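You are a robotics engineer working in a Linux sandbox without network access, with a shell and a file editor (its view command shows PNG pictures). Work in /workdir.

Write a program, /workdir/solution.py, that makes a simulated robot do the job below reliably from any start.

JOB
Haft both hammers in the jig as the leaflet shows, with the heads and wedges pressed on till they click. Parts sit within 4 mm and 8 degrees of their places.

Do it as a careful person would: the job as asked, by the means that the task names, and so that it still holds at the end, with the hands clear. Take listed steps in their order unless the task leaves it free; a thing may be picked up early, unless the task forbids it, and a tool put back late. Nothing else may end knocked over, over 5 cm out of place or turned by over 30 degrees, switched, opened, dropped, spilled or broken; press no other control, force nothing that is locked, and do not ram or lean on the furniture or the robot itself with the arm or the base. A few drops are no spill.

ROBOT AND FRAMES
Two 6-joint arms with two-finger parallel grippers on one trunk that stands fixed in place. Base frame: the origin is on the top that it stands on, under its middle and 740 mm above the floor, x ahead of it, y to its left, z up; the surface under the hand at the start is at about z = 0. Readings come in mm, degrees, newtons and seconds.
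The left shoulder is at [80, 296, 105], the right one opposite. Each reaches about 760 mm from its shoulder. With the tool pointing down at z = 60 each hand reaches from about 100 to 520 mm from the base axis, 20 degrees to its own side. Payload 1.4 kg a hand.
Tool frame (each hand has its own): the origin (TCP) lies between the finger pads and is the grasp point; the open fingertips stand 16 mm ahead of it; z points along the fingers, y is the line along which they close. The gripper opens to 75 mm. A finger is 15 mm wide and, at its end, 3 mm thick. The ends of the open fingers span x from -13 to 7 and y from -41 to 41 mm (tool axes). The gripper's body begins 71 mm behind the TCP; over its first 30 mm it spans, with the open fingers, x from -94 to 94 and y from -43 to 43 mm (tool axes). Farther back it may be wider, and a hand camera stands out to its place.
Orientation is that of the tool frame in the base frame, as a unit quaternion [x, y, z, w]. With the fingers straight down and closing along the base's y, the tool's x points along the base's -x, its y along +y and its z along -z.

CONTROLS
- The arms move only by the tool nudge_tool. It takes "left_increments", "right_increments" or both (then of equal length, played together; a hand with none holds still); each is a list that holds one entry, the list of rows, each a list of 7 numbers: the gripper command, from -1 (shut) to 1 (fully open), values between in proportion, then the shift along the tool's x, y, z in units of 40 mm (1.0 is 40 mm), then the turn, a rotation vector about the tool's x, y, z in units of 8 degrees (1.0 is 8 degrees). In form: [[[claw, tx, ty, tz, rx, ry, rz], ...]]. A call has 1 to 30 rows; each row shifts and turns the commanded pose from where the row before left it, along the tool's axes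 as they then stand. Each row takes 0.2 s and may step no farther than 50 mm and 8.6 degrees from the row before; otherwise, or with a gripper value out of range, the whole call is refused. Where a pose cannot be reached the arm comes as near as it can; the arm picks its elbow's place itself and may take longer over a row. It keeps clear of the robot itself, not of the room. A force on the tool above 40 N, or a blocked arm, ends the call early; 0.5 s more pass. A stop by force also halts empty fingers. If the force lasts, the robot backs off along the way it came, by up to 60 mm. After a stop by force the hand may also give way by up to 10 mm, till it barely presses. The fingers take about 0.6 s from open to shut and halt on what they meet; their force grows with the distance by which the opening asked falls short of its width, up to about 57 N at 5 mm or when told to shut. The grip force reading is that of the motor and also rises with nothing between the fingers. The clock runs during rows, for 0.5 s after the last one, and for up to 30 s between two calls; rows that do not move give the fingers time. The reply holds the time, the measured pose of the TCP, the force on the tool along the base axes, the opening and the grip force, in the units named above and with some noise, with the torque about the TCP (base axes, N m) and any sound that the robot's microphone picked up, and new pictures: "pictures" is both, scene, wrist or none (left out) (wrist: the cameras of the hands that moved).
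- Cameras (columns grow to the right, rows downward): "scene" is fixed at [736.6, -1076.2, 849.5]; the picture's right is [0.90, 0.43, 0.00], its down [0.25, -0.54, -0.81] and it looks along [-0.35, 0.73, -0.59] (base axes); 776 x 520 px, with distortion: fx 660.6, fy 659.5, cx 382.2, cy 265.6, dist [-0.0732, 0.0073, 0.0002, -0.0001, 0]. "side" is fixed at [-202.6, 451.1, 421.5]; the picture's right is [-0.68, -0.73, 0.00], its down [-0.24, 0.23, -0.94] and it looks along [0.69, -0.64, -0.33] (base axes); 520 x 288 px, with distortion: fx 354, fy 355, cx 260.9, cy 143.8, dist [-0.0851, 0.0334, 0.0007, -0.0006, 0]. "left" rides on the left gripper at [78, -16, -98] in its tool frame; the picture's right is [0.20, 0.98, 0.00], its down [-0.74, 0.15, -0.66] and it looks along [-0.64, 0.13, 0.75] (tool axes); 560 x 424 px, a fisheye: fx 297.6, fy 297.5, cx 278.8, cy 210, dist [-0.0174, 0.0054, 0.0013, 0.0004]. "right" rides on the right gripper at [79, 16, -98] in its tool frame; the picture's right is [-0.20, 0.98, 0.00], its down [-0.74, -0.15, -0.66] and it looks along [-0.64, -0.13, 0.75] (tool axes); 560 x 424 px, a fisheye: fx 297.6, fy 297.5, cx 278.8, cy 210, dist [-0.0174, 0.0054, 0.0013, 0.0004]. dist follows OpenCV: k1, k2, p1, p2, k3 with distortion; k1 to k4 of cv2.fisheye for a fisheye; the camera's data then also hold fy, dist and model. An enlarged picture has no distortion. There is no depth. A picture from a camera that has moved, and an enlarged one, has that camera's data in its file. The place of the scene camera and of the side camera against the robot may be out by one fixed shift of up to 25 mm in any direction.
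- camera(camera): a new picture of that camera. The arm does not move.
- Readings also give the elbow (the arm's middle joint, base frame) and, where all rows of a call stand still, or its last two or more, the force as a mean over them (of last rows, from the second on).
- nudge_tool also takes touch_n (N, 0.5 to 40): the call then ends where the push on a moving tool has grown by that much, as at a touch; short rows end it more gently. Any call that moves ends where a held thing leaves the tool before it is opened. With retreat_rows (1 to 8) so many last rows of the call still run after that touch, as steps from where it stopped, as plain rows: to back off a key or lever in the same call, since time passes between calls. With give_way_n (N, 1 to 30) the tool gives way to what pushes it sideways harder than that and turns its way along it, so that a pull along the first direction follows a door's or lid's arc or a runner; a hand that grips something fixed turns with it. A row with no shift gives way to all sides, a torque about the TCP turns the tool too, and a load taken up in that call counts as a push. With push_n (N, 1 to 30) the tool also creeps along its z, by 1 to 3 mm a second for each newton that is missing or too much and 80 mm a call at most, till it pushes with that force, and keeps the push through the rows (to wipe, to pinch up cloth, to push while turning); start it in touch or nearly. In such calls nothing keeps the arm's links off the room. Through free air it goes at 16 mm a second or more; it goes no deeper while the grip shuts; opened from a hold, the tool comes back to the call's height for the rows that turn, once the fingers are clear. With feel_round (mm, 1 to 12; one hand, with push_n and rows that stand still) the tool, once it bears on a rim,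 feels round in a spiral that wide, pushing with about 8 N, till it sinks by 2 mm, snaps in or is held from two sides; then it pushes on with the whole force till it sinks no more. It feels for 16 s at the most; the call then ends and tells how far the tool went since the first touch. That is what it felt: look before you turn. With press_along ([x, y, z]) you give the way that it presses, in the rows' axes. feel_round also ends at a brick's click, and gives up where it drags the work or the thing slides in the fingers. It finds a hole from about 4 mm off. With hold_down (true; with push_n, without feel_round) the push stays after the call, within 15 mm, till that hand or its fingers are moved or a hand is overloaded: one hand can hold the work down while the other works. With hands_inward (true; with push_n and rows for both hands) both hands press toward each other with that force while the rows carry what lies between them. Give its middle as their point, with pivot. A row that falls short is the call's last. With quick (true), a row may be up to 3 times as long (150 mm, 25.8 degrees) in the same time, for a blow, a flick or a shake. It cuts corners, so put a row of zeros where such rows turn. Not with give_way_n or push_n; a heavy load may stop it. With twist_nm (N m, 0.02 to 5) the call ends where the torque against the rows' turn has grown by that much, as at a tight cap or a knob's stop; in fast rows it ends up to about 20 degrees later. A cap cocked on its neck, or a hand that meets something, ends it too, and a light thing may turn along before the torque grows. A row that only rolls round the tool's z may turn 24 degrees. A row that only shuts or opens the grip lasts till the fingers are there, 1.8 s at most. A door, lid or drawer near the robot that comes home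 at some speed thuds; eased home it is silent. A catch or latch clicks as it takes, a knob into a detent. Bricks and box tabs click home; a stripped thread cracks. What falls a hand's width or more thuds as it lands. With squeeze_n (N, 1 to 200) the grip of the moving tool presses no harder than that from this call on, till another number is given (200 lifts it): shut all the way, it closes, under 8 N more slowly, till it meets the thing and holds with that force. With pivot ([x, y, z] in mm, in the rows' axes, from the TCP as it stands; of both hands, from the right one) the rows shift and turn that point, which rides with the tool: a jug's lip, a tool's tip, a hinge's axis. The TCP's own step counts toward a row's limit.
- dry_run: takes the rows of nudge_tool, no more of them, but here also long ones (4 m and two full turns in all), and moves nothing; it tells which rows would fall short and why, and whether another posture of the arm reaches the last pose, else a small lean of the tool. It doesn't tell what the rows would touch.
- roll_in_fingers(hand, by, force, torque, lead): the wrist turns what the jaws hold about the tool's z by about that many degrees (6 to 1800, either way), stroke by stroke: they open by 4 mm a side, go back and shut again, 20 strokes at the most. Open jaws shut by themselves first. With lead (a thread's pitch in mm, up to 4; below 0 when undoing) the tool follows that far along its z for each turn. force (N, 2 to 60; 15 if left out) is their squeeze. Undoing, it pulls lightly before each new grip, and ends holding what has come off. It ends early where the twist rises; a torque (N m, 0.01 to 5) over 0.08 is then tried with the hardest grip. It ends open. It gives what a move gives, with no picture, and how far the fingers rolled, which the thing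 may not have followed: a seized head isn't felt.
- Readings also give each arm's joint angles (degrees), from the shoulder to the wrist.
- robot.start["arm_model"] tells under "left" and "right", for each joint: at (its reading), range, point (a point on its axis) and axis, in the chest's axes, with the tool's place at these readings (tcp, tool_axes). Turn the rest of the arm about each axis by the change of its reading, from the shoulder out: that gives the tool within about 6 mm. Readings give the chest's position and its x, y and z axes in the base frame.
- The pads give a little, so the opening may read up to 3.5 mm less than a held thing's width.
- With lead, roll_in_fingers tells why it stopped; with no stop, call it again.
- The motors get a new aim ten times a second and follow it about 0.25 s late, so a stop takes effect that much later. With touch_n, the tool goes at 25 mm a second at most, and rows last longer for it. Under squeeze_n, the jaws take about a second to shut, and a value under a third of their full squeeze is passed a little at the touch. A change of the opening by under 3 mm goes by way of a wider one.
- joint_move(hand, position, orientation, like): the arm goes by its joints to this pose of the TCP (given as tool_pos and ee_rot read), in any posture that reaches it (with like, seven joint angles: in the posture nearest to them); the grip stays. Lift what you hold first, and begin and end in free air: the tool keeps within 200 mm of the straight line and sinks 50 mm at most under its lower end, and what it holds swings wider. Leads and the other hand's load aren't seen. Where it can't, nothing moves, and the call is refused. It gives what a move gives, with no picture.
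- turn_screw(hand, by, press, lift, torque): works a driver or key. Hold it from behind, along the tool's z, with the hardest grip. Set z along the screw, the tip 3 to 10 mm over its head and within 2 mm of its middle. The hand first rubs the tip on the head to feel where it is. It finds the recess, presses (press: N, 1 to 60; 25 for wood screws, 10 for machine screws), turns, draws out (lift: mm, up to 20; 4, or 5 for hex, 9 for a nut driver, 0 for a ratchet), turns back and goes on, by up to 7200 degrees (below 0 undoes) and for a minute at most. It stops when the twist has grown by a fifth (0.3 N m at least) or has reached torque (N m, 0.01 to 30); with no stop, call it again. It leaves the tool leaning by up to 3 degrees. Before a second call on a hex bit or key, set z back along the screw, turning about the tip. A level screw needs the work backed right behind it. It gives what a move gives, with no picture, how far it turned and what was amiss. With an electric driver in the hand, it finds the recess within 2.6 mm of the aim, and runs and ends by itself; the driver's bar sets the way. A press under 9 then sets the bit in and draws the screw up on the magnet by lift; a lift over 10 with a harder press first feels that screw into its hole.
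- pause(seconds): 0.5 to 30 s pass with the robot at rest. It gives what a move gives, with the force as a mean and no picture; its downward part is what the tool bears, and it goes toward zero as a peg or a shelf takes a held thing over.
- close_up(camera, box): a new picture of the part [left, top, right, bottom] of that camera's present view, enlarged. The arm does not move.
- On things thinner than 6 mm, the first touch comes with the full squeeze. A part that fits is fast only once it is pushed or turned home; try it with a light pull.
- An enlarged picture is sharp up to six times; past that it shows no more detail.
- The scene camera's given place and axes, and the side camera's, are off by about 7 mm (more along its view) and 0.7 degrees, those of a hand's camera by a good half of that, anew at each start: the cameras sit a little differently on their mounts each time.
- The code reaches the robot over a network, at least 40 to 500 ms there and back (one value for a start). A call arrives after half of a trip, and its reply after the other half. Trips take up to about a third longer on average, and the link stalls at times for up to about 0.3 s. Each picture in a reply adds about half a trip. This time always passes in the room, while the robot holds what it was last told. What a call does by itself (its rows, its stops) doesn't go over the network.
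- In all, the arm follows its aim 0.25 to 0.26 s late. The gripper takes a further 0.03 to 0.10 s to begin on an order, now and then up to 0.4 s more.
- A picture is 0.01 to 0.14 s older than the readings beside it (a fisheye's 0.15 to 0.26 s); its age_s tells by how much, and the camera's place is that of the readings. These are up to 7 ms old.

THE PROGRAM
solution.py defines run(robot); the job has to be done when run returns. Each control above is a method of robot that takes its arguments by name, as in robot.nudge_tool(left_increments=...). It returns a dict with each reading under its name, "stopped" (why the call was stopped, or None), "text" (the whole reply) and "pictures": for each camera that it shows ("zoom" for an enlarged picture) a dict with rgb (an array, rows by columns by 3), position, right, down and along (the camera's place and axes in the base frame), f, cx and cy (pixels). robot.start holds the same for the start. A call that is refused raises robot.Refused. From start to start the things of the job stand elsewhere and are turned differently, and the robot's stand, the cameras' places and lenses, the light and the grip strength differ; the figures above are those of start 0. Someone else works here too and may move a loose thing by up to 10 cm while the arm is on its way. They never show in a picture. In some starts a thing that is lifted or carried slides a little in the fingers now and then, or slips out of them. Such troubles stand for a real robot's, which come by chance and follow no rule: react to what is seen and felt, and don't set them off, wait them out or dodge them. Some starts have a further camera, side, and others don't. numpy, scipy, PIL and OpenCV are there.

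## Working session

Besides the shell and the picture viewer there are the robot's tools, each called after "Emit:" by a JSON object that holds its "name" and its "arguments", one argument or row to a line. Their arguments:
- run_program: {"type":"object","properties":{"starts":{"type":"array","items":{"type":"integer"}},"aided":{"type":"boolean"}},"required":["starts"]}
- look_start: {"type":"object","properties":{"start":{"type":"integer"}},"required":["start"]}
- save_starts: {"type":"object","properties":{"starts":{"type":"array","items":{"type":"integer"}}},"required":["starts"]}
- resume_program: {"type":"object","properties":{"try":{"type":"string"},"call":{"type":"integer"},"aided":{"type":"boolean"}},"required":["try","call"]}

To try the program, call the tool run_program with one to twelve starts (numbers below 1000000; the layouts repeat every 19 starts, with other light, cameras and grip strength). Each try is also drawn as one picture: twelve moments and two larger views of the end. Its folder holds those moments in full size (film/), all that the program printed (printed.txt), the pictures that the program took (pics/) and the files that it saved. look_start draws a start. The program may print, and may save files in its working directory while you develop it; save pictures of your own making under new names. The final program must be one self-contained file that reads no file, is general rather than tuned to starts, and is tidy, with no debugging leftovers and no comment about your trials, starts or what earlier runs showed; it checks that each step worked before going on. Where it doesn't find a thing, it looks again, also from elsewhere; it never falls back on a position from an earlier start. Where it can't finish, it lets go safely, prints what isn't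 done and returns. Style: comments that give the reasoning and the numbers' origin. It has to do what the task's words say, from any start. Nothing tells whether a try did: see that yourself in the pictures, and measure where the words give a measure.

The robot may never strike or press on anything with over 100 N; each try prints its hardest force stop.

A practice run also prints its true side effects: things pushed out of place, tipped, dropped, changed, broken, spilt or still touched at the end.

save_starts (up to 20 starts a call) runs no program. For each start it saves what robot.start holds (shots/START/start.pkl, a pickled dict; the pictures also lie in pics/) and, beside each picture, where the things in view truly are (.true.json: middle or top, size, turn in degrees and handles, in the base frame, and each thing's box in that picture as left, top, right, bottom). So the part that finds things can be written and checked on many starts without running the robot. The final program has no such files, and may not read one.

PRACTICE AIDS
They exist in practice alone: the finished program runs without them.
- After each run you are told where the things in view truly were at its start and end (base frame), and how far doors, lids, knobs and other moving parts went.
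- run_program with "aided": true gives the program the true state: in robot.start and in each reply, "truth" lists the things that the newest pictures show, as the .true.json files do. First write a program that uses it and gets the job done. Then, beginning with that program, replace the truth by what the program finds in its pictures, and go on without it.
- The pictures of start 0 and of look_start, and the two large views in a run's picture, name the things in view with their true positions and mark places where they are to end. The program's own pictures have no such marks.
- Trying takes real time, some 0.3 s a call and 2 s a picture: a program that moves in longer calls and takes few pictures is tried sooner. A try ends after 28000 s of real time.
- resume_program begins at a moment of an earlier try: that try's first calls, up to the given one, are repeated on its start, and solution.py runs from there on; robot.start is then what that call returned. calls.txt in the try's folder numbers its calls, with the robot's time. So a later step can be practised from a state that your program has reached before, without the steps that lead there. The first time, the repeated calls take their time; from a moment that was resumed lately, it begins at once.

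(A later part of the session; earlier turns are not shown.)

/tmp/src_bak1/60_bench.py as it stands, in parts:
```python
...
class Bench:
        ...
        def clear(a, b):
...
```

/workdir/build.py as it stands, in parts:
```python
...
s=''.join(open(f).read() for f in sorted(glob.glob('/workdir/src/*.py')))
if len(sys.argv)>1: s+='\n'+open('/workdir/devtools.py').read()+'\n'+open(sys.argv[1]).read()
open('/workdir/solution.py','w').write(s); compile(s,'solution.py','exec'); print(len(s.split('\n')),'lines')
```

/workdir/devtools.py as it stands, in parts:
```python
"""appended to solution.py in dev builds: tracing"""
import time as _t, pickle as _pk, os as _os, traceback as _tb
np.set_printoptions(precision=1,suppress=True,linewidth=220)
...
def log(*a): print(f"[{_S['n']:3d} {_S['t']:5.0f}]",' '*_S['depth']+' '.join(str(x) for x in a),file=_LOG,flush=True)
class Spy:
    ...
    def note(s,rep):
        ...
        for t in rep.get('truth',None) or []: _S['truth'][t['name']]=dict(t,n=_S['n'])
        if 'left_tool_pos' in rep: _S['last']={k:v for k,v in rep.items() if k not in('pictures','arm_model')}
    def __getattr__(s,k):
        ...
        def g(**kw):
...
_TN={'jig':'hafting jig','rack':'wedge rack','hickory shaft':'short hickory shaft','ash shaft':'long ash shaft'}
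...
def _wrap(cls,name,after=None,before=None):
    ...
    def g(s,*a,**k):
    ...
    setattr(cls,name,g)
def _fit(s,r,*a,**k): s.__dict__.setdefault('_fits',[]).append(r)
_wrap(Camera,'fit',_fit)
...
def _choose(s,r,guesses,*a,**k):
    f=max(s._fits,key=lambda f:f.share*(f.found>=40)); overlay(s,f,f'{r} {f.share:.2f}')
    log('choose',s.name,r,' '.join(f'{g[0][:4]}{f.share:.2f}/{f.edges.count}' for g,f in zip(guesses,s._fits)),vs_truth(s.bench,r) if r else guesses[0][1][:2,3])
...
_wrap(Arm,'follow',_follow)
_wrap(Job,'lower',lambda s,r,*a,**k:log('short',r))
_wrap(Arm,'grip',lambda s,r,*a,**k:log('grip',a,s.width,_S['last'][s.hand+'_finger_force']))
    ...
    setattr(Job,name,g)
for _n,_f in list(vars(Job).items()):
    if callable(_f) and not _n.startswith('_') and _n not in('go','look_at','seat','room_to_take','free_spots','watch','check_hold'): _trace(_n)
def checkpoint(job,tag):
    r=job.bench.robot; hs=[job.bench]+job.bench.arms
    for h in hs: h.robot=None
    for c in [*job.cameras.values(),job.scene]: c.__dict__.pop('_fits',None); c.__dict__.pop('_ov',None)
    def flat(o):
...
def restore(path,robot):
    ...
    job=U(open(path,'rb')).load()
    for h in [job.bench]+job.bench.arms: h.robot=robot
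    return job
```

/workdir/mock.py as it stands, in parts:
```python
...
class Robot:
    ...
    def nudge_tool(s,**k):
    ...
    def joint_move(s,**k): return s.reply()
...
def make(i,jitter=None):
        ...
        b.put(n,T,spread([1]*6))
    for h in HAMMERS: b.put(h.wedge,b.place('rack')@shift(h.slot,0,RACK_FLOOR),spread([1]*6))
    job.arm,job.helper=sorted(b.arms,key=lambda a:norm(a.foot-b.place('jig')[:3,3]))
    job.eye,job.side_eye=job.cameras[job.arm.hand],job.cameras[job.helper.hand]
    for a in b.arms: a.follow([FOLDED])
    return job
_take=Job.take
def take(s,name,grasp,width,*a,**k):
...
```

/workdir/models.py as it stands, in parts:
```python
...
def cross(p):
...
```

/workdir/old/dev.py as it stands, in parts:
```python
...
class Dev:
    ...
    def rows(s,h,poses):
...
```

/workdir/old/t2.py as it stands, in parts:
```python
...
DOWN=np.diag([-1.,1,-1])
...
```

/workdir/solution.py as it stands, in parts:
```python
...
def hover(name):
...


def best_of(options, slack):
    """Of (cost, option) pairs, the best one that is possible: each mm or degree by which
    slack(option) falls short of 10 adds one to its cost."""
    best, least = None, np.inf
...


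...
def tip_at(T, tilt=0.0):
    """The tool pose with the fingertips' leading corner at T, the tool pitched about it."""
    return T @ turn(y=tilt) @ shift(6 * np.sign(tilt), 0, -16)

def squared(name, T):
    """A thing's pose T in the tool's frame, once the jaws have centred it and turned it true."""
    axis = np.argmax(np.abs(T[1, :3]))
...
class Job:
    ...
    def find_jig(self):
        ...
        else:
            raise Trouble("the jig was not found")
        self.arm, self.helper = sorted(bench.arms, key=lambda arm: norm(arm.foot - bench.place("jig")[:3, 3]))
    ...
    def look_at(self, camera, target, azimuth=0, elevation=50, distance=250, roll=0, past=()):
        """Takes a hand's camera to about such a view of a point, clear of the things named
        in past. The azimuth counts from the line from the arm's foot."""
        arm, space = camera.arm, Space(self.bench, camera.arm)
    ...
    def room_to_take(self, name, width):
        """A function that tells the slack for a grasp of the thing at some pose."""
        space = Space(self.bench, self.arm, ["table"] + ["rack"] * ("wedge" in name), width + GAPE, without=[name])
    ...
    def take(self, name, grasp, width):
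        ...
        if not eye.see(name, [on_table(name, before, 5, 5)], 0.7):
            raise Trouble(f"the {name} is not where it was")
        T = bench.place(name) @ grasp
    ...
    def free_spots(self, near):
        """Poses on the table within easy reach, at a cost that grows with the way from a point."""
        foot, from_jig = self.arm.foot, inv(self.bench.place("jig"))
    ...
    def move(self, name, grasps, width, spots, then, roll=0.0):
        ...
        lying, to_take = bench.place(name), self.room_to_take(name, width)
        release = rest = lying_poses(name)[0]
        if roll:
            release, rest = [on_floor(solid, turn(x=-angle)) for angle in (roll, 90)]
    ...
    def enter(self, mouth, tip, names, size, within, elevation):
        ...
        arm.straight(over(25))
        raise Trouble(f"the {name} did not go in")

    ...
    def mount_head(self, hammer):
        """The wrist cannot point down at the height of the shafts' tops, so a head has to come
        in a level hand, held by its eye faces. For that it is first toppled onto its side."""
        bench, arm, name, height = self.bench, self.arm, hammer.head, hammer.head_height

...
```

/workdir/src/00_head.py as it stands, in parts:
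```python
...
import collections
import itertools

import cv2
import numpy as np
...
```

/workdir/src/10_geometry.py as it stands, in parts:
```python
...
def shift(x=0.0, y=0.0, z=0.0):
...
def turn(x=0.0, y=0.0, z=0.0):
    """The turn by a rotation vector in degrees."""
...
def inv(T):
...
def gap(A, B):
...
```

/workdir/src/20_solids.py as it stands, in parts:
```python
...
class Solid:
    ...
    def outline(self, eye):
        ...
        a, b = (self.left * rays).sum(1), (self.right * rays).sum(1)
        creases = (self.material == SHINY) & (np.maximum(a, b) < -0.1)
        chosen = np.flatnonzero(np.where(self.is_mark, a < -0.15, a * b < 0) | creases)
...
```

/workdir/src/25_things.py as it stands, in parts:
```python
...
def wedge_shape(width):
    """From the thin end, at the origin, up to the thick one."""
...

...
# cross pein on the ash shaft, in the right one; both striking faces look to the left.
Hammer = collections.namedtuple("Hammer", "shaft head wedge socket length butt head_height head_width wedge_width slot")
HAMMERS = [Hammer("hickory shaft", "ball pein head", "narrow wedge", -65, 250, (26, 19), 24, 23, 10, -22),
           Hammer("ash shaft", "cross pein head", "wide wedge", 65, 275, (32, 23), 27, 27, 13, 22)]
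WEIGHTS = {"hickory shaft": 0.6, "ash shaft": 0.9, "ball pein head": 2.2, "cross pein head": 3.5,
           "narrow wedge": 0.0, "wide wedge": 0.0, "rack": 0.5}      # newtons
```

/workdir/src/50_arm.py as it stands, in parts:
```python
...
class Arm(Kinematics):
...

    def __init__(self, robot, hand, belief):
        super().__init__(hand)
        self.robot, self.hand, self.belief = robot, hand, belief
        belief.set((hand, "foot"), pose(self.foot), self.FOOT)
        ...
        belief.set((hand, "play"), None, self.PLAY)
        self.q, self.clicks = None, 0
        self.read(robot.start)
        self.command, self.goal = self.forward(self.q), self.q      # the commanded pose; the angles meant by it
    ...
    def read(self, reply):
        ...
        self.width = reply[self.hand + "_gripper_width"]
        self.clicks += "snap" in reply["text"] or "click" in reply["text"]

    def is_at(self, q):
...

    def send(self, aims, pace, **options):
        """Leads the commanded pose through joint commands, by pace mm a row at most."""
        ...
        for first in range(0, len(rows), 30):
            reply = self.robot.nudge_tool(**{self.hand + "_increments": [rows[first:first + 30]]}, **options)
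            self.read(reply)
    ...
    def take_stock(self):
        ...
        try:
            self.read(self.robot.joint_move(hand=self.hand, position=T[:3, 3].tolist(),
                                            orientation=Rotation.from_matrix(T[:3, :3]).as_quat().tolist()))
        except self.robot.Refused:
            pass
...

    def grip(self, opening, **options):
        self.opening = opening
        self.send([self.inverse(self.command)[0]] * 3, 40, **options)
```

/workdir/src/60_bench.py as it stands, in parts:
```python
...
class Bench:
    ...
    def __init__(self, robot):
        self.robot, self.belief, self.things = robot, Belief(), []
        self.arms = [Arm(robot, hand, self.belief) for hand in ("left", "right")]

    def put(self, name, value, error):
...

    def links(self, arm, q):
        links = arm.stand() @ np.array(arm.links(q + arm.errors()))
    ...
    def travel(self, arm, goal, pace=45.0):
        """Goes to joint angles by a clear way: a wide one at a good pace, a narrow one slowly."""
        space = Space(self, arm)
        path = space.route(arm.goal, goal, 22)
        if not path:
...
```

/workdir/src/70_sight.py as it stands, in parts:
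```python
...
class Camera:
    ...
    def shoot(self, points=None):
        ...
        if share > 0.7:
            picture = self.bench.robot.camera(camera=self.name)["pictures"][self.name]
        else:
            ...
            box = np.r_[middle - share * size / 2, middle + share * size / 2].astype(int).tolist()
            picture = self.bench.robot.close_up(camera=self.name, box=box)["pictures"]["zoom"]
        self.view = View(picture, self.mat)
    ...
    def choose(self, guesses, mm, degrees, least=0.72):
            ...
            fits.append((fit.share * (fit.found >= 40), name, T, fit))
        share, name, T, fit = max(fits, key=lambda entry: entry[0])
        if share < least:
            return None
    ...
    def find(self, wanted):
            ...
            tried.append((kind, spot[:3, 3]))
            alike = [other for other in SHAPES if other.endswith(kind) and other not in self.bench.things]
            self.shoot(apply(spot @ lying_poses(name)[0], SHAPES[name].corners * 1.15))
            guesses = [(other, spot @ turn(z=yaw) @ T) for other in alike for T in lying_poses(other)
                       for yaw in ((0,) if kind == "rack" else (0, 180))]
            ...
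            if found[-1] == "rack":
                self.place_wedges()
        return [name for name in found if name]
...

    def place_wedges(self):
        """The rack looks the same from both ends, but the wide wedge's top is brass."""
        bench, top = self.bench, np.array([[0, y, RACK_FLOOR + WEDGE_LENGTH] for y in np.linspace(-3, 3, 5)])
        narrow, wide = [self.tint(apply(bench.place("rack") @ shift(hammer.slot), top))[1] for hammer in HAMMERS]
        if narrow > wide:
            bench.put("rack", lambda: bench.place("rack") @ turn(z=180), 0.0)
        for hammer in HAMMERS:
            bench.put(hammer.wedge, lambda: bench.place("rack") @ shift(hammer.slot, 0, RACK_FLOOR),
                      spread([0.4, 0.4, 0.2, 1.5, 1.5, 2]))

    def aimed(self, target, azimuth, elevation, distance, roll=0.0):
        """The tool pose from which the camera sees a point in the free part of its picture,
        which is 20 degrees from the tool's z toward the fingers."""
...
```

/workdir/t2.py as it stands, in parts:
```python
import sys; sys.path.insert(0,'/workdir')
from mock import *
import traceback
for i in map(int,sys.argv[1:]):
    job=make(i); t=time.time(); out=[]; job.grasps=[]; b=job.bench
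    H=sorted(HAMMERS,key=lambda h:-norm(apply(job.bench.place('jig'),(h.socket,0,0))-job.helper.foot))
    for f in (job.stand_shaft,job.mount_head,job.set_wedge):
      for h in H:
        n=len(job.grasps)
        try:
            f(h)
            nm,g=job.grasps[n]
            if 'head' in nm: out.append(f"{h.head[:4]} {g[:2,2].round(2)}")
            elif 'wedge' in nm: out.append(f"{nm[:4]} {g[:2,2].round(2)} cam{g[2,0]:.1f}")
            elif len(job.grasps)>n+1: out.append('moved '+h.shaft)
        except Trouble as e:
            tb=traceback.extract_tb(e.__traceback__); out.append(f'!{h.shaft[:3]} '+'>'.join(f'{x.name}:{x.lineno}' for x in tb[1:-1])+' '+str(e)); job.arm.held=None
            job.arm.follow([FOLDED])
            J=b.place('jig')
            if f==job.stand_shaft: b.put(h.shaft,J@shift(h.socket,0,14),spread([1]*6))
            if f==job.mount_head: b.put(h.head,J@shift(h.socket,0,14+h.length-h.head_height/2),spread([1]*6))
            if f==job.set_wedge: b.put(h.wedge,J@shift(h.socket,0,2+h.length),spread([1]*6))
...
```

```bash
cd /workdir; cat > src/80_job.py <<'E'


# ---------------------------------------------------------------------------
# Finding, taking and laying down
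# ---------------------------------------------------------------------------

FORWARD = turn(z=90) @ LEVEL        # a level tool that points along y, closing along x
FOLDED = np.array([20, -40, 110, 78, 90, 0.0])      # hand drawn in and high, looking at the table
GAPE = 22.0     # by how much the jaws open wider than what they are to take
HOVER = 40.0    # from how far off a grasp is begun


def hover(name):
    """A wedge needs less, and there is little room for the hand's camera behind the rack."""
    return 22.0 if "wedge" in name else HOVER


def best_of(options, slack):
    """Of (cost, option) pairs, the best one that is possible: each mm or degree by which
    slack(option) falls short of 10 adds one to its cost."""
    best, least = None, np.inf
    for cost, option in sorted(options, key=lambda pair: pair[0]):
        if cost >= least:
            break
        spare = slack(option)
        if spare >= 0 and cost + max(10 - spare, 0) < least:
            best, least = option, cost + max(10 - spare, 0)
    return best


def raised(T, by):
    return shift(z=by) @ T


def tip_at(T, tilt=0.0):
    """The tool pose with the fingertips' leading corner at T, the tool pitched about it."""
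    return T @ turn(y=tilt) @ shift(6 * np.sign(tilt), 0, -16)


def around(point, size):
    return point + size * np.array(list(itertools.product((-0.7, 0.7), (-0.7, 0.7), (-1, 1))))


def squared(name, T):
    """A thing's pose T in the tool's frame, once the jaws have centred it and turned it true."""
    axis, long = np.argmax(np.abs(T[1, :3])), np.argmax(np.ptp(SHAPES[name].corners, axis=0))
    normal = T[:3, axis] * np.sign(T[1, axis])
    twist = unit(np.cross(normal, (0, 1, 0))) * angle_between(normal, np.array([0, 1.0, 0]))
    x, y, z = apply(T, np.where(np.arange(3) == long, inv(T)[:3, 3], SHAPES[name].middle))
    return shift(x, 0, z) @ turn(*twist) @ shift(-x, -y, -z) @ T


class Hands:
    """One arm works; the other one, the helper, lends its camera."""

    def __init__(self, robot):
        self.bench = bench = Bench(robot)
        self.belief = bench.belief
        self.cameras = {arm: Camera(bench, arm.hand, arm) for arm in bench.arms}
        self.scene = Camera(bench, "scene")
        self.main = bench.arms[0]
        self.work_with(self.main)
        self.taken_from = None

    def work_with(self, arm):
        self.arm, self.helper = sorted(self.bench.arms, key=lambda other: other is not arm)
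        self.eye, self.side_eye = self.cameras[self.arm], self.cameras[self.helper]

    def go(self, arm, T):
        self.bench.travel(arm, arm.solve(T)[0])

    def look_at(self, camera, target, azimuth=0, elevation=50, distance=250, roll=0, past=()):
        """Takes a hand's camera to about such a view of a point, clear of the things named
        in past. The azimuth counts from the line from the arm's foot."""
        arm, space = camera.arm, Space(self.bench, camera.arm)
        azimuth += heading(target - arm.foot)

        def slack(view):
            T = camera.aimed(target, *view)
            for name in past:
                back = inv(self.bench.place(name))
                if SHAPES[name].hides(apply(back @ T, camera.mount[:3, 3]), apply(back, [target]), 14).any():
                    return -1
            return space.slack([T], 25)

        view = best_of([(abs(a) / 3 + abs(e) / 3 + abs(d) / 12 + abs(r) / 6,
                         (azimuth + a, elevation + e, distance + d, roll + r))
                        for a in (0, -10, 10, -20, 20, -32, 32, -45, 45) for e in (0, -12, 12, -24, 24)
                        for d in (0, -45, 50, 110, 190) for r in (0, -35, 35)], slack)
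        if view:
            self.go(arm, camera.aimed(target, *view))
        return bool(view)

    def watch(self, names, point, size, cameras=None):
        """The hands' cameras look closely at the things around a point. Returns those seen.
        What is held may have slid along the pads."""
        seen = set()
        for camera in cameras or (self.eye, self.side_eye):
            if camera.faces(point):
                camera.shoot(around(point, size))
                for name in names:
                    slid = [spread([5, 0.3, 5, 3, 6, 0.7], self.belief[name])] if name == self.arm.held else []
                    if camera.see(name, slid):
                        seen.add(name)
        return seen

    def find_jig(self):
        """Both hands draw back, clear of the leaflet, and look about. The arm nearer to the
        jig is the main one. Views of the jig from several postures then tell the joints' errors."""
        bench = self.bench
        for arm, camera in self.cameras.items():
            arm.follow([np.r_[arm.q[0], -15, 100, 75, 90, 0], np.r_[arm.q[0], FOLDED[1:]], FOLDED], rest=2)
            camera.shoot()
            camera.see_fingers()
        for swing, arm in itertools.product((20, 50, -10), bench.arms):
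            if swing != FOLDED[0]:
                arm.follow([np.r_[swing, FOLDED[1:]]], rest=2)
            if self.cameras[arm].find(["jig"]) or self.scene.find(["jig"]):
                break
        else:
            raise Trouble("the jig was not found")
        middle = apply(bench.place("jig"), (0, 0, 40))
        self.main = min(bench.arms, key=lambda arm: norm(arm.foot - middle))
        self.work_with(self.main)
        views = [(self.eye, view) for view in ((0, 50, 280, 0), (-25, 45, 260, -70), (25, 45, 260, 70), (0, 22, 260, 0))]
        views += [(self.side_eye, view) for view in ((0, 40, 330, 50), (0, 30, 330, -40))]
        for camera, view in views:
            if self.look_at(camera, middle, *view):
                camera.shoot()
                camera.see("jig")

    def find(self, wanted, first=()):
        """Sweeps the table with one hand's camera and then with the other's, beginning
        with the first points, till the wanted things are found."""
        bench = self.bench
        bench.things = [name for name in bench.things if name not in wanted]
        targets = [*first, *apply(bench.place("jig"), [
            (0, -130, 0), (220, -20, 0), (-220, -20, 0), (330, -60, 0), (-330, -60, 0), (0, -220, 0),
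            (-250, -170, 0), (250, -170, 0), (320, 90, 0), (-320, 90, 0), (0, 100, 0)])]
        for camera, elevation in ((self.eye, 55), (self.side_eye, 50), (self.eye, 35)):
            bench.travel(self.helper if camera is self.eye else self.arm, FOLDED)
            for target in targets:
                if self.look_at(camera, target, 0, elevation, 320):
                    camera.find([name for name in wanted if name not in bench.things])
                if set(wanted) <= set(bench.things):
                    return
        raise Trouble(f"not found: {', '.join(name for name in wanted if name not in bench.things)}")

    def room_to_take(self, name, width):
        """A function that tells the slack for a grasp of the thing at some pose."""
        space = Space(self.bench, self.arm, ["table"] + ["rack"] * ("wedge" in name), width + GAPE, without=[name])
        return lambda T: space.slack([T, raised(T, hover(name))])

    def confirm(self, name):
        """Checks that a thing still is where it was, since someone else works here too."""
        before = self.bench.place(name)
        self.eye.shoot(apply(before, SHAPES[name].corners))
        if not self.eye.see(name, [on_table(name, before, 4, 4)], 0.7):
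            raise Trouble(f"the {name} is not where it was")

    def seize(self, name, grasp, width, away=UP):
        """Grips a thing. grasp is the tool's pose in the thing's frame; the hand comes from away."""
        bench, arm = self.bench, self.arm

        def off(by):
            return shift(*by * away) @ bench.place(name) @ grasp

        arm.opening = width + GAPE
        self.go(arm, off(hover(name)))
        for thing in ["rack"] * (name in bench.racked) + [name]:
            self.confirm(thing)
        arm.straight(off(hover(name) - 10))
        arm.straight(off(1), 10)
        arm.settle(off(0), (0, 0, 12), (1.5, 1.5, 1.2, 1.5, 1.5, 1.5), 4)
        if norm(gap(off(0), arm.tool())[:3]) > 5:
            raise Trouble(f"something is in the way of the fingers at the {name}")
        self.taken_from = bench.place(name)
        in_hand = squared(name, inv(arm.tool()) @ self.taken_from)
        arm.grip(0)
        if not max(width - 5, 1.2) < arm.width < width + 2:     # the pads give by up to 3.5 mm
            arm.grip(width + GAPE)
            raise Trouble(f"the jaws did not close on the {name}")
        arm.held = name
        bench.racked.discard(name)
        # An oval shaft rolls between the pads by up to 10 degrees.
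        bench.put(name, in_hand, spread([1.5, 0.2, 1.5, 1.5, 2, 0.7], in_hand) + spread([0] * 5 + [7 * ("shaft" in name)]))

    def take(self, name, grasp, width):
        self.seize(name, grasp, width)
        self.arm.straight(raised(self.arm.tool(self.arm.goal), hover(name)), 10, rest=2)
        self.look_in_hand()

    def look_in_hand(self):
        name = self.arm.held
        self.watch([name], apply(self.bench.place(name), SHAPES[name].middle), SHAPES[name].radius, [self.eye])

    def let_go(self, gape=GAPE):
        arm, name = self.arm, self.arm.held
        self.bench.put(name, lambda: self.bench.place(name), 0.0)
        arm.held, arm.opening = None, min(arm.width + 1.5 + gape, 75)
        arm.follow([arm.q], rest=3)

    def lay_down(self, where, gape=GAPE):
        """Lets go of the held thing at a pose on the table, or as near as the fingertips allow."""
        arm, name = self.arm, self.arm.held
        self.go(arm, raised(where @ inv(self.belief[name]), HOVER))
        self.look_in_hand()
        T = where @ inv(self.belief[name])
        T = raised(T, max(0, 2 - apply(T, [(x, y * arm.width, 16) for x in (-6, 6) for y in (-0.5, 0.5)])[:, 2].min()))
        arm.straight(raised(T, 4), 10)
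        arm.settle(T, apply(self.belief[name], SHAPES[name].middle), (3, 3, 1, 2, 2, 2), 3)
        self.let_go(gape)

    def free_spots(self, near):
        """Poses on the table within easy reach, at a cost that grows with the way from a point."""
        foot, from_jig = self.main.foot, inv(self.bench.place("jig"))
        points = [foot + apply(turn(z=a), (r, 0, 0)) for r in (230, 270, 310, 350, 400) for a in range(-80, 81, 10)]
        return [(norm(p - near) / 60 + abs(norm(p - foot) - 310) / 30, shift(*p) @ turn(z=yaw))
                for p in points if p[0] > 130 and abs(p[1]) < 560 and apply(from_jig, p)[1] < 70
                for yaw in range(0, 360, 30)]

    def move(self, name, grasps, width, then, roll=0.0):
        """Takes a thing by the best of some grasps, with the other arm if the main one can't,
        and lays it on a free spot where then(its pose) leaves slack. With roll it is set
        on an edge, from which it topples onto its side."""
        bench, solid, lying = self.bench, SHAPES[name], self.bench.place(name)
        release = rest = lying_poses(name)[0]
        gape, leave = GAPE, np.eye(4)
        if roll:
            release, rest = on_floor(solid, turn(x=-roll)), shift(y=15) @ on_floor(solid, turn(x=-90))
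            gape, leave = 1.5, shift(z=-HOVER)
        spots = self.free_spots(lying[:3, 3])

        def plan(grasps):
            to_take = self.room_to_take(name, width)
            for _ in range(6):
                grasp = best_of(grasps, lambda grasp: to_take(lying @ grasp))
                if grasp is None:
                    return None
                grasps = [pair for pair in grasps if norm(gap(pair[1], grasp)[3:]) > 12]
                in_hand = squared(name, inv(grasp))
                space = Space(bench, self.arm, ["table"], width + gape, (name, in_hand))

                def slack(spot):
                    T = spot @ release @ inv(in_hand)
                    room = space.slack([T, T @ leave, raised(T, HOVER)], 8)
                    return room if room < 0 else min(room, then(spot @ rest))

                spot = best_of(spots, slack)
                if spot is not None:
                    return grasp, spot

        way = plan(grasps)
        if not way:
            self.work_with(self.helper)
            bench.travel(self.helper, FOLDED)
            way = plan(grasps)
        if not way:
            raise Trouble(f"neither arm can move the {name}")
        self.take(name, way[0], width)
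        self.lay_down(way[1] @ release, gape)
        self.arm.straight(self.arm.tool() @ leave if roll else raised(self.arm.tool(), HOVER), 6)
        bench.put(name, way[1] @ rest, on_table(name, way[1] @ rest, 4, 4))
        self.work_with(self.main)
        bench.travel(self.helper, FOLDED)

    def slide_rack(self, spots, then=lambda T: 10):
        """Moves the rack, just clear of the table, to the best of some spots that leaves slack."""
        bench, arm, start = self.bench, self.arm, self.bench.place("rack")
        bench.things = [name for name in bench.things if name not in bench.racked]
        to_take = self.room_to_take("rack", 40)

        def slack(option):
            spot, grasp = option
            room = min(then(spot), to_take(start @ grasp), to_take(spot @ grasp))
            space = room >= 0 and Space(bench, arm, ["table"], 40, ("rack", inv(grasp)))
            way = [between(start @ grasp, spot @ grasp, share) for share in np.linspace(0.2, 1, 9)]
            return min(room, space.slack(way) + 5) if space else room

        option = best_of([(cost + abs(tilt) / 10, (spot, turn(z=yaw) @ tip_at(shift(z=5) @ DOWN, tilt)))
                          for cost, spot in spots for yaw in (0, 180) for tilt in (0, -20, 20)], slack)
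        try:
            if option is None:
                raise Trouble("there is no better place for the rack")
            spot, grasp = option
            self.seize("rack", grasp, 40)
            for T in (raised(start, 6), raised(spot, 6), raised(spot, 2)):
                arm.straight(T @ inv(self.belief["rack"]))
            arm.settle(spot @ inv(self.belief["rack"]), (0, 0, 12), (2, 2, 1, 2, 2, 2), 3)
            self.let_go()
            arm.straight(raised(arm.tool(), HOVER))
            bench.put("rack", spot, on_table("rack", spot, 3, 3))
            self.confirm("rack")
        finally:
            bench.place_wedges()
E
cat > src/90_job.py <<'E'


# ---------------------------------------------------------------------------
# The job
# ---------------------------------------------------------------------------

class Job(Hands):
    def __init__(self, robot):
        super().__init__(robot)
        self.done, self.rack_was = [], None

    def seat(self, name):
        """The pose at which a part is home. A head takes the jig's direction, as its eye
        lets it turn a little on the tenon."""
        hammer, jig = HAMMER_OF[name], self.bench.place("jig")
        if name == hammer.shaft:
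            return jig @ shift(hammer.socket, 0, SOCKET_FLOOR)
        top = self.bench.place(hammer.shaft) @ shift(z=hammer.length)
        if name == hammer.head:
            return pose(apply(top, (0, 0, -hammer.head_height / 2)), jig[:3, :3])
        return top @ shift(z=-SLOT_DEPTH)

    def miss(self, name):
        return gap(self.seat(name), self.bench.place(name))

    def is_in(self, name):
        """Whether a part is at least started into its place."""
        miss = self.miss(name)
        return norm(miss[:2]) < 6 and -STROKES[name] < miss[2] < STROKES[name] - 1

    def leading_point(self, name):
        return np.array([0, 0, SHAPES[name].corners[:, 2].min()])

    def over(self, name, height):
        """The tool pose that holds a part so high above where it first touches."""
        return raised(self.seat(name), STROKES[name] + height) @ inv(self.belief[name])

    def enter(self, name, beside, size, within, elevation):
        """Starts the held part into its place among the things beside it, to within so many
        mm. The last 2 mm and the first few inside are left to one joint, which the others
        cannot spoil. If it still catches on the rim, places round about are tried."""
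        arm, tip = self.arm, self.leading_point(name)

        def mouth():
            return apply(raised(self.seat(name), STROKES[name]), tip)

        def look():
            seen = self.watch([*beside, name], mouth() + 8 * UP, size)
            if beside[0] not in seen:
                raise Trouble(f"the {beside[0]} is not where it was")
            return apply(self.belief[name], tip)

        self.go(arm, self.over(name, 25))
        self.look_at(self.side_eye, mouth(), 0, elevation, 280,
                     past=[other for other in self.bench.things if other not in (name, *beside)])
        for height in (12, 4):
            look()
            arm.straight(self.over(name, height), 10, rest=2)
        for attempt in range(8):
            aside = shift(*1.5 * within * (attempt > 1) * oval(1, 1, 6)[attempt % 6])
            point = look()
            q = arm.solve(aside @ self.over(name, 0))[0]
            down = arm.plumb(q, point)
            arm.settle(arm.tool(q - 2 * down), point, (within, within, 1.0, 1.5, 1.5, 2), 8)
            arm.follow([arm.goal + down * depth for depth in (2, 4, 6, 8, 9)], 10, rest=1)
            if mouth()[2] - apply(arm.tool(), point)[2] > 3.5:
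                return
            arm.goal = arm.q
            arm.follow([arm.q - 4 * down], 10, rest=1)
        arm.straight(self.over(name, 25))
        raise Trouble(f"the {name} did not go in")

    def lower(self, name, stride):
        """Lowers the held part toward its seat and turns it true, each stride from where the
        last one has left it, so that no strain builds up."""
        arm, tip, short = self.arm, self.leading_point(name), np.inf
        while True:
            T = self.seat(name)
            off = apply(self.bench.place(name), tip) - apply(T, tip)
            if short - off[2] < 1 or off[2] < 1.5 and short < np.inf:
                return
            arm.goal, short = arm.q, off[2]
            arm.straight(shift(*off - min(stride, short) * UP) @ T @ inv(self.belief[name]), 6)

    def press(self, name):
        """Presses the held part down, harder and harder, till it clicks. The last step
        stays well under the 40 N at which the robot stops."""
        arm, q = self.arm, self.arm.q
        arm.goal, arm.lead = q, np.zeros(6)
        for push in (4, 8, 12, 16, 20, 24, 28, 32):
            if name in self.bench.clicked:
                break
            arm.follow([q], 14, push, self.belief[name][:3, 3], rest=1)
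        arm.follow([arm.q], 14, rest=2)

    def release(self, name):
        """Lets go of a part in its place and draws the hand back."""
        arm = self.arm
        self.let_go()
        arm.straight(raised(arm.tool(), HOVER) if "wedge" in name else arm.tool() @ shift(z=-HOVER))
        self.bench.put(name, lambda: self.seat(name), spread([0.5, 0.5, 3, 1, 1, 4]))

    def check(self, name, beside, size):
        """Measures how a part sits. Half of the 4 mm and 8 degrees allowed is good enough."""
        top = apply(self.seat(name), (0, 0, SHAPES[name].corners[:, 2].max() - size / 4))
        if name not in self.watch([*beside, name], top, size):
            self.look_at(self.eye, top, 0, 25, 170)
            if name not in self.watch([*beside, name], top, size):
                raise Trouble(f"the {name} is not seen in its place")
        if name not in self.bench.clicked and "shaft" not in name:
            raise Trouble(f"the {name} has not clicked")
        miss = self.miss(name)
        if norm(miss[:3]) > 2 or norm(miss[3:]) > 4:
            raise Trouble(f"the {name} sits {norm(miss[:3]):.1f} mm and {norm(miss[3:]):.1f} degrees off")

    def stand_shaft(self, name):
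        bench, arm, hammer = self.bench, self.arm, HAMMER_OF[name]

        def grasp_at(height, tilt):
            return tip_at(shift(0, hammer.butt[1] / 2 - 3.5, height) @ FORWARD, tilt)

        def see_slot(camera):
            """An oval's outline tells little of how it is turned; the slot in its top tells it well."""
            top = apply(bench.place(name), (0, 0, hammer.length - 8))
            self.look_at(camera, top, 0, 40, 190)
            self.watch([name], top, 25, [camera])

        width, seat, standing = hammer.butt[0] - 1.5, self.seat(name), self.is_in(name)
        if bench.place(name)[2, 1] > 0.5:
            bench.put(name, lambda: bench.place(name) @ turn(z=180), 0.0)
        to_take, at_jig = self.room_to_take(name, width), Space(bench, arm, opening=width + GAPE, without=[name])

        def slack(grasp):
            return at_jig.slack([seat @ grasp, raised(seat @ grasp, STROKES[name] + 25), seat @ grasp @ shift(z=-HOVER)])

        # A low grasp with the tool nose down lets the hand's camera see the butt.
        grasps = [(abs(tilt - 15) / 4 + abs(height - 85) / 10, grasp_at(height, tilt))
                  for tilt in range(-25, 36, 5) for height in range(85, 165, 10)]
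        grasp = best_of(grasps, slack)
        if grasp is None:
            raise Trouble("the jig is out of reach")
        if standing:
            self.seize(name, grasp, width, -(seat @ grasp)[:3, 2])
            see_slot(self.side_eye)
        else:
            direct = best_of(grasps, lambda grasp: min(to_take(bench.place(name) @ grasp), slack(grasp)))
            if direct is None:      # it lies too far out, or the wrong way round
                self.move(name, [(abs(tilt) / 8 + abs(height - 115) / 10, grasp_at(height, tilt) @ turn(z=flip))
                                 for tilt in range(-40, 41, 10) for height in range(55, 170, 20) for flip in (0, 180)],
                          width, lambda T: to_take(T @ grasp))
            self.take(name, grasp if direct is None else direct, width)
            self.go(arm, self.over(name, 25))
            see_slot(self.side_eye)
            self.enter(name, ["jig"], 45, 0.6, 28)
        self.lower(name, 12)
        self.release(name)
        self.watch([name], apply(seat, (0, 0, 150)), 150)
        self.look_at(self.eye, apply(seat, (0, 0, hammer.length - 8)), 0, 30, 150)
        self.check(name, [], 25)

    def mount_head(self, name):
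        """The wrist cannot point down at the height of the shafts' tops, so a head has to come
        in a level hand, held by its eye faces. For that it is first toppled onto its side:
        set down at 57 degrees, it is well past the 45 at which a square block tips over."""
        bench, hammer = self.bench, HAMMER_OF[name]
        height = hammer.head_height
        grasp = tip_at(shift(-27, hammer.head_width / 2 - 3.5) @ turn(x=-90))
        if self.is_in(name):
            self.seize(name, grasp, height, -self.seat(name)[:3, 1])
        else:
            to_take = self.room_to_take(name, height)
            if bench.place(name)[2, 1] > -0.7 or to_take(bench.place(name) @ grasp) < 0:
                on_side = bench.place(name)[2, 1] < -0.7
                grasps = [(abs(pitch) / 6 + abs(roll) / 2, turn(x=90 * on_side) @ turn(z=yaw) @ tip_at(
                    shift(-4 + pitch / 6, 0, 9.5 - height / 2 + abs(roll) / 6) @ DOWN @ turn(x=roll), pitch))
                          for yaw in (0, 180) for pitch in range(-45, 36, 5) for roll in (0, -8, 8, -16, 16, -24, 24)]
                self.move(name, grasps, height if on_side else hammer.head_width,
                          lambda T: to_take(T @ grasp), 0 if on_side else 57)
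            self.take(name, grasp, height)
            self.enter(name, [hammer.shaft], 55, 0.4, -6)
        self.lower(name, 8)
        self.press(name)
        self.release(name)
        self.belief.loosen(hammer.shaft, spread([0.3, 0.3, 0.3, 0.5, 0.5, 3]))
        self.check(name, [hammer.shaft], 70)

    def set_wedge(self, name):
        """A wedge is taken by its flat faces, with the tool already tilted as far as it has to
        be up at the head. Where the rack stands too near the arm's foot for that, it is moved."""
        bench, arm, hammer, seat = self.bench, self.arm, HAMMER_OF[name], self.seat(name)
        at_jig = Space(bench, arm, [hammer.head, hammer.shaft], 4 + GAPE, without=[name])
        grasps = [(abs(tilt + 45) / 4, turn(z=90) @ tip_at(shift(z=WEDGE_LENGTH - 10) @ DOWN, tilt))
                  for tilt in range(-60, -24, 5)]
        grasps = [(cost, grasp) for cost, grasp in grasps
                  if at_jig.slack([seat @ grasp, raised(seat @ grasp, HOVER)], push=18) > 0]
        if not grasps:
            raise Trouble("the jig is out of reach")
        if self.is_in(name) and not arm.held:
            self.seize(name, min(grasps, key=lambda pair: pair[0])[1], 4)
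        elif not arm.held:
            options = [(cost, (turn(z=flip), grasp)) for cost, grasp in grasps for flip in (0, 180)]
            to_take = self.room_to_take(name, 4)
            option = best_of(options, lambda option: to_take(bench.place(name) @ option[0] @ option[1]))
            if option is None:
                rack, free = bench.place("rack"), Space(bench, arm, ["table"], 4 + GAPE, without=["rack", *bench.racked])
                self.rack_was = rack if self.rack_was is None else self.rack_was
                self.slide_rack(
                    [(np.hypot(x, y) / 20 + abs(yaw) / 15, shift(x, y) @ rack @ turn(z=yaw))
                     for x in range(-160, 161, 20) for y in range(-160, 161, 20) for yaw in (0, -20, 20)],
                    lambda T: max(min(free.slack([W, raised(W, hover(name))]) for W in (
                        T @ shift(other.slot, 0, RACK_FLOOR) @ flip @ grasp for other in HAMMERS))
                        for _, (flip, grasp) in options) - 6)
                return self.set_wedge(name)
            bench.put(name, lambda: bench.place(name) @ option[0], 0.0)
            self.take(name, option[1], 4)
        if not self.is_in(name):
            self.enter(name, [hammer.head, hammer.shaft], 35, 0.7, 25)
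        self.lower(name, 6)
        self.press(name)
        self.release(name)
        self.check(name, [hammer.head, hammer.shaft], 40)

    def free_hand(self):
        """After a mishap: leaves what is held in a safe place and gets the hand clear. Only a
        wedge stays in the hand, since it is hard to pick up from the table."""
        bench, arm, name = self.bench, self.arm, self.arm.held
        arm.grip(arm.opening)
        if name and arm.width < 1.2:        # it has slipped out
            self.let_go(45)
            bench.racked -= {name}
        elif name in STROKES and self.is_in(name):
            self.release(name)
        elif name and "wedge" not in name:
            self.lay_down(self.taken_from)
        space = Space(bench, arm)
        if space.clearance(arm.q) < 15:
            ways = [raised(arm.tool() @ shift(z=-back), up) for back, up in ((0, 30), (30, 0), (20, 20), (0, 0))]
            arm.straight(max(ways[:1 if arm.held else None], key=lambda T: space.slack([T])), 10)
        self.work_with(self.main)

    def recover(self, name):
        """Finds out where a part has got to: into its place, or somewhere on the table."""
        bench = self.bench
        self.free_hand()
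        if self.arm.held:
            return
        last, seat = bench.place(name), self.seat(name)
        if norm(last[:2, 3] - seat[:2, 3]) < 30 and last[2, 3] > seat[2, 3] - 15:
            top = apply(seat, (0, 0, SHAPES[name].corners[:, 2].max()))
            bench.put(name, lambda: raised(self.seat(name), 4), spread([0.7, 0.7, 5, 2, 2, 5]))
            self.look_at(self.eye, top, 0, 20, 200)
            if name in self.watch([name], top, 60):
                return
        lost = "rack" if name in bench.racked else name
        bench.things = [other for other in bench.things if other not in bench.racked or lost != "rack"]
        self.find([lost], [last[:3, 3] * [1, 1, 0]])

    def insist(self, step, name):
        for attempt in range(6):
            try:
                if attempt:
                    self.recover(name)
                self.bench.travel(self.helper, FOLDED)
                self.bench.listen_for = name
                step(name)
                return self.done.append(name)
            except Trouble as trouble:
                print(f"While fitting the {name}: {trouble}.")
        raise Trouble(f"the {name} could not be fitted")

    def do(self):
        """The leaflet's order: both shafts, both heads, both wedges. The hammer farther from
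        the helper comes first each time, so that the other does not block its view."""
        bench = self.bench
        self.find_jig()
        self.find(["rack"] + [name for hammer in HAMMERS for name in (hammer.shaft, hammer.head)])
        hammers = sorted(HAMMERS, key=lambda hammer: -norm(self.seat(hammer.shaft)[:3, 3] - self.helper.foot))
        for k, step in enumerate((self.stand_shaft, self.mount_head, self.set_wedge)):
            for hammer in hammers:
                self.insist(step, hammer[k])
        if self.rack_was is not None:
            bench.travel(self.helper, FOLDED)
            self.slide_rack([(0, self.rack_was)])

    def withdraw(self):
        self.free_hand()
        for arm in (self.helper, self.arm):
            self.bench.travel(arm, FOLDED)


def run(robot):
    job = Job(robot)
    for part in (job.do, job.withdraw):
        try:
            part()
        except Trouble as trouble:
            print(f"Stopped: {trouble}.")
    left = [name for name in STROKES if name not in job.done]
    print(f"Not done: {', '.join(left)}." if left else "Both hammers are hafted.")
E
python3 - <<'E'
def sub(f,a,b,n=1):
    s=open(f).read(); assert s.count(a)>=1,(f,a); open(f,'w').write(s.replace(a,b) if n==0 else s.replace(a,b,n))
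f='src/25_things.py'
sub(f,"""    \"\"\"From the thin end, at the origin, up to the thick one.\"\"\"
    return Solid([(stack([(0, oblong(2, width / 2)), (WEDGE_LENGTH, oblong(2, width / 2))]), SHINY)], pitch=0.6)""",
"""    \"\"\"A plate 4 mm thick that tapers to its thin end, at the origin.\"\"\"
    return Solid([(stack([(z, oblong(half, width / 2)) for z, half in ((0, 0.4), (10, 2), (WEDGE_LENGTH, 2))]), SHINY)], pitch=0.6)""")
sub(f," wedge_width slot"," slot"); sub(f,"23, 10, -22","23, -22"); sub(f,"27, 13, 22","27, 22")
sub(f,"WEIGHTS = ","""HAMMER_OF = {name: hammer for hammer in HAMMERS for name in hammer[:3]}
STROKES = {name: stroke for hammer in HAMMERS       # how far each part slides, from the first touch till it is home
           for name, stroke in zip(hammer, (JIG_TOP - SOCKET_FLOOR, hammer.head_height, SLOT_DEPTH))}
WEIGHTS = """)
sub('src/20_solids.py',"creases = (self.material == SHINY) & (np.maximum(a, b) < -0.1)","creases = (self.material == SHINY) & ~self.smooth & (np.maximum(a, b) < -0.1)")
f='src/50_arm.py'
sub(f,"def __init__(self, robot, hand, belief):","def __init__(self, bench, hand):")
sub(f,"self.robot, self.hand, self.belief = robot, hand, belief","self.bench, self.hand, self.belief = bench, hand, bench.belief\n        belief = self.belief")
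sub(f,"self.q, self.clicks = None, 0\n        self.read(robot.start)","self.q = None\n        self.read(bench.robot.start)")
sub(f,"""        self.clicks += "snap" in reply["text"] or "click" in reply["text"]\n""","")
sub(f,"""self.robot.nudge_tool(**{self.hand + "_increments": [rows[first:first + 30]]}, **options)""","""self.bench.call("nudge_tool", **{self.hand + "_increments": [rows[first:first + 30]]})""")
sub(f,"def send(self, aims, pace, **options):","def send(self, aims, pace):")
sub(f,"""            self.read(self.robot.joint_move(hand=self.hand, position=T[:3, 3].tolist(),
                                            orientation=Rotation.from_matrix(T[:3, :3]).as_quat().tolist()))
        except self.robot.Refused:""","""            self.read(self.bench.call("joint_move", hand=self.hand, position=T[:3, 3].tolist(),
                                      orientation=Rotation.from_matrix(T[:3, :3]).as_quat().tolist()))
        except self.bench.robot.Refused:""")
sub(f,"""    def grip(self, opening, **options):
        self.opening = opening
        self.send([self.inverse(self.command)[0]] * 3, 40, **options)""","""    def grip(self, opening):
        self.opening, self.trim = opening, np.zeros(6)
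        self.send([self.inverse(self.command)[0]] * 3, 40)""")
f='src/60_bench.py'
sub(f,"""        self.arms = [Arm(robot, hand, self.belief) for hand in ("left", "right")]
""","""        self.arms = [Arm(self, hand) for hand in ("left", "right")]
        self.racked = {hammer.wedge for hammer in HAMMERS}
        self.listen_for, self.clicked = None, set()

    def call(self, control, **arguments):
        \"\"\"Calls the robot. A click that it hears is put down to the part being fitted.\"\"\"
        reply = getattr(self.robot, control)(**arguments)
        if re.search("heard.*(snap|click)", reply["text"]):
            self.clicked.add(self.listen_for)
        return reply
""")
sub(f,"""    def links(self, arm, q):""","""    def place_wedges(self):
        for name in sorted(self.racked):
            self.put(name, lambda: self.place("rack") @ shift(HAMMER_OF[name].slot, 0, RACK_FLOOR),
                     spread([0.4, 0.4, 0.2, 1.5, 1.5, 2]))

    def links(self, arm, q):""")
sub(f,"""        space = Space(self, arm)
        path =""","""        if far(arm.goal, goal) < 1:
            return
        space = Space(self, arm)
        path =""")
sub('src/00_head.py',"import itertools\n","import itertools\nimport re\n")
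f='src/70_sight.py'
sub(f,"self.bench.robot.camera(camera=self.name)","self.bench.call(\"camera\", camera=self.name)")
sub(f,"self.bench.robot.close_up(camera=self.name, box=box)","self.bench.call(\"close_up\", camera=self.name, box=box)")
s=open(f).read(); i=s.index("        for hammer in HAMMERS:\n            bench.put(hammer.wedge"); j=s.index("\n    def aimed")
open(f,'w').write(s[:i]+"        bench.place_wedges()\n"+s[j:])
sub(f,"self.place_wedges()","self.tell_ends()"); sub(f,"def place_wedges(self)","def tell_ends(self)")
sub(f,"""            guesses = [(other, spot @""","""            if kind == "shaft":     # against the mat, hickory reads about 0.62 red and ash 0.43
                red = self.tint(apply(spot, np.linspace((-80, 0, 12), (80, 0, 12), 17)))[0]
                alike = [other for other in alike if ("hickory" in other) == (red > 0.53)]
            guesses = [(other, spot @""")
sub(f,"""        share, name, T, fit = max(fits, key=lambda entry: entry[0])
""","""        share, name, T, fit = max(fits, key=lambda entry: entry[0], default=[0] * 4)
""")
sub(f,"""if other.endswith(kind) and other not in self.bench.things]""","""if other.endswith(kind) and other not in self.bench.things]""")
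# move of a head that lies on its side
f='src/80_job.py'
sub(f,"release = rest = lying_poses(name)[0]\n","release = rest = lying_poses(name)[-1]\n")
# dev tools
f='devtools.py'
s=open(f).read()
s=s.replace("def _fit(s,r,*a,**k): s.__dict__.setdefault('_fits',[]).append(r)","""_KEY={**{id(v):k for k,v in SHAPES.items()},id(FINGERS[1]):1,id(FINGERS[-1]):-1,id(PALM):'palm',id(OPEN_FINGERS):'fingers'}
_REC=open('fits.pkl','wb')
def _fit(s,r,solid,place,*a,**k):
    s.__dict__.setdefault('_fits',[]).append(r); name=_KEY[id(solid)]; t=_S['truth'].get(_TN.get(name,name))
    if s.__dict__.get('_saved') is not s.view:
        s._saved=s.view; _pk.dump(('pic',_S['n'],s.name,dict({k:v for k,v in _S['picture'].items() if k!='rgb'},jpg=cv2.imencode('.jpg',np.asarray(_S['picture']['rgb'],np.uint8),[1,95,cv2.IMWRITE_JPEG_SAMPLING_FACTOR,cv2.IMWRITE_JPEG_SAMPLING_FACTOR_444])[1]),s.view.mat),_REC)
    _pk.dump(('fit',dict(n=_S['n'],name=name,by=_sys._getframe(2).f_code.co_name,T=r.T,prior=r.prior,floor=r.floor,x=r.x,share=r.share,found=r.found,cam=s.pose(),truth=t if t and t['n']>=_S['n']-1 else None,held=any(a.held==name for a in s.bench.arms),
        screens=[(_KEY.get(id(o)) or o.balls,T,m) for o,T,m in r.screens])),_REC); _REC.flush()""")
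s=s.replace("import time as _t,","import sys as _sys, time as _t,")
s=s.replace("        if 'left_tool_pos' in rep:","        for p in (rep.get('pictures') or {}).values(): _S['picture']=p\n        if 'left_tool_pos' in rep:")
s=s.replace("    f=max(s._fits,key=lambda f:f.share*(f.found>=40))","    if not guesses: return log('choose: no guesses')\n    f=max(s._fits,key=lambda f:f.share*(f.found>=40))")
s=s.replace("_wrap(Job,'lower',lambda s,r,*a,**k:log('short',r))","_wrap(Job,'lower',lambda s,r,name,*a,**k:log('short',s.miss(name)))\n_wrap(Job,'check',lambda s,r,name,*a,**k:log('CHECKED',name,s.miss(name)))")
s=s.replace("for _n,_f in list(vars(Job).items()):","for _n,_f in list({**vars(Hands),**vars(Job)}.items()):").replace("'watch','check_hold')","'watch','look_in_hand','miss','is_in','leading_point','over','work_with','confirm','let_go','do')")
s=s.replace("hs=[job.bench]+job.bench.arms","hs=[job.bench]").replace("for h in [job.bench]+job.bench.arms: h.robot=robot","job.bench.robot=robot")
s=s.replace("c.__dict__.pop('_ov',None)","c.__dict__.pop('_ov',None); c.__dict__.pop('_saved',None)")
s+='''
def _ck(s,step,name): checkpoint(s,name.split()[0]+name.split()[-1])
_wrap(Job,'insist',None,_ck)
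def _ckr(s,name): checkpoint(s,'rec%d'%_S['n'])
_wrap(Job,'recover',None,_ckr)
_run=run
def run(robot):
    try: _run(Spy(robot))
    except Exception: log(_tb.format_exc()); print(_tb.format_exc()[-200:])
'''
open(f,'w').write(s)
open('d0.py','w').write('')
f='mock.py'
s=open(f).read()
i=s.index("    for h in HAMMERS: b.put(h.wedge"); j=s.index("    for a in b.arms: a.follow")
s=s[:i]+"    b.place_wedges(); job.main=min(b.arms,key=lambda a:norm(a.foot-b.place('jig')[:3,3])); job.work_with(job.main)\n"+s[j:s.index("_take=Job.take")]+'''_seize=Job.seize
def seize(s,name,grasp,width,*a,**k):
    s.bench.robot.width=width-1; s.grasps=getattr(s,'grasps',[])+[(name,grasp,s.arm is s.main)]; return _seize(s,name,grasp,width,*a,**k)
Job.seize=seize
_press=Job.press
def press(s,*a):
    s.bench.robot.text='heard: snap'; r=_press(s,*a); s.bench.robot.text=''; return r
Job.press=press
'''
open(f,'w').write(s)
open('t2.py','w').write('''import sys; sys.path.insert(0,'/workdir')
from mock import *
import traceback
Job.find_jig=lambda s:None
Job.find=lambda s,*a:None
def insist(s,step,name):
    n=len(s.grasps)
    try:
        s.bench.travel(s.helper,FOLDED); s.bench.listen_for=name; step(name)
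        if len(s.grasps)-n!=1+('head' in name) or not s.grasps[n][2]: out.append(f"{name}: {[(g[0][:4],g[2]) for g in s.grasps[n:]]}")
    except Trouble as e:
        tb=traceback.extract_tb(e.__traceback__); out.append(f'!{name} '+'>'.join(f'{x.name}:{x.lineno}' for x in tb[1:-1])+' '+str(e)); s.arm.held=None
        s.arm.follow([FOLDED]); s.work_with(s.main); s.bench.put(name,s.seat(name),spread([1]*6))
Job.insist=insist
if __name__=='__main__':
  for i in map(int,sys.argv[1:]):
    job=make(i%19,np.random.default_rng(i) if i>18 else None); t=time.time(); out=[]; job.grasps=[]
    try: job.do(); job.withdraw()
    except Trouble as e: out.append('!!'+str(e))
    print(i,*out,f'{time.time()-t:.0f}s rows {job.bench.robot.rows}',flush=True)
''')
E
export OMP_NUM_THREADS=1 OPENBLAS_NUM_THREADS=1; python3 t2.py 10 11 2 > /tmp/a.txt 2>&1 & python3 t2.py 7 8 0 > /tmp/b.txt 2>&1; wait; cat /tmp/a.txt /tmp/b.txt
```

```text
10 wide wedge: [('rack', True), ('wide', True)] 45s rows 1242
11 wide wedge: [('rack', True), ('wide', True)] 51s rows 1187
2 23s rows 1050
7 !cross pein head mount_head:177>move:261>lay_down:206>go:70 no clear way for the left arm wide wedge: [('rack', True), ('wide', True)] 38s rows 988
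8 24s rows 1074
0 22s rows 1017
```

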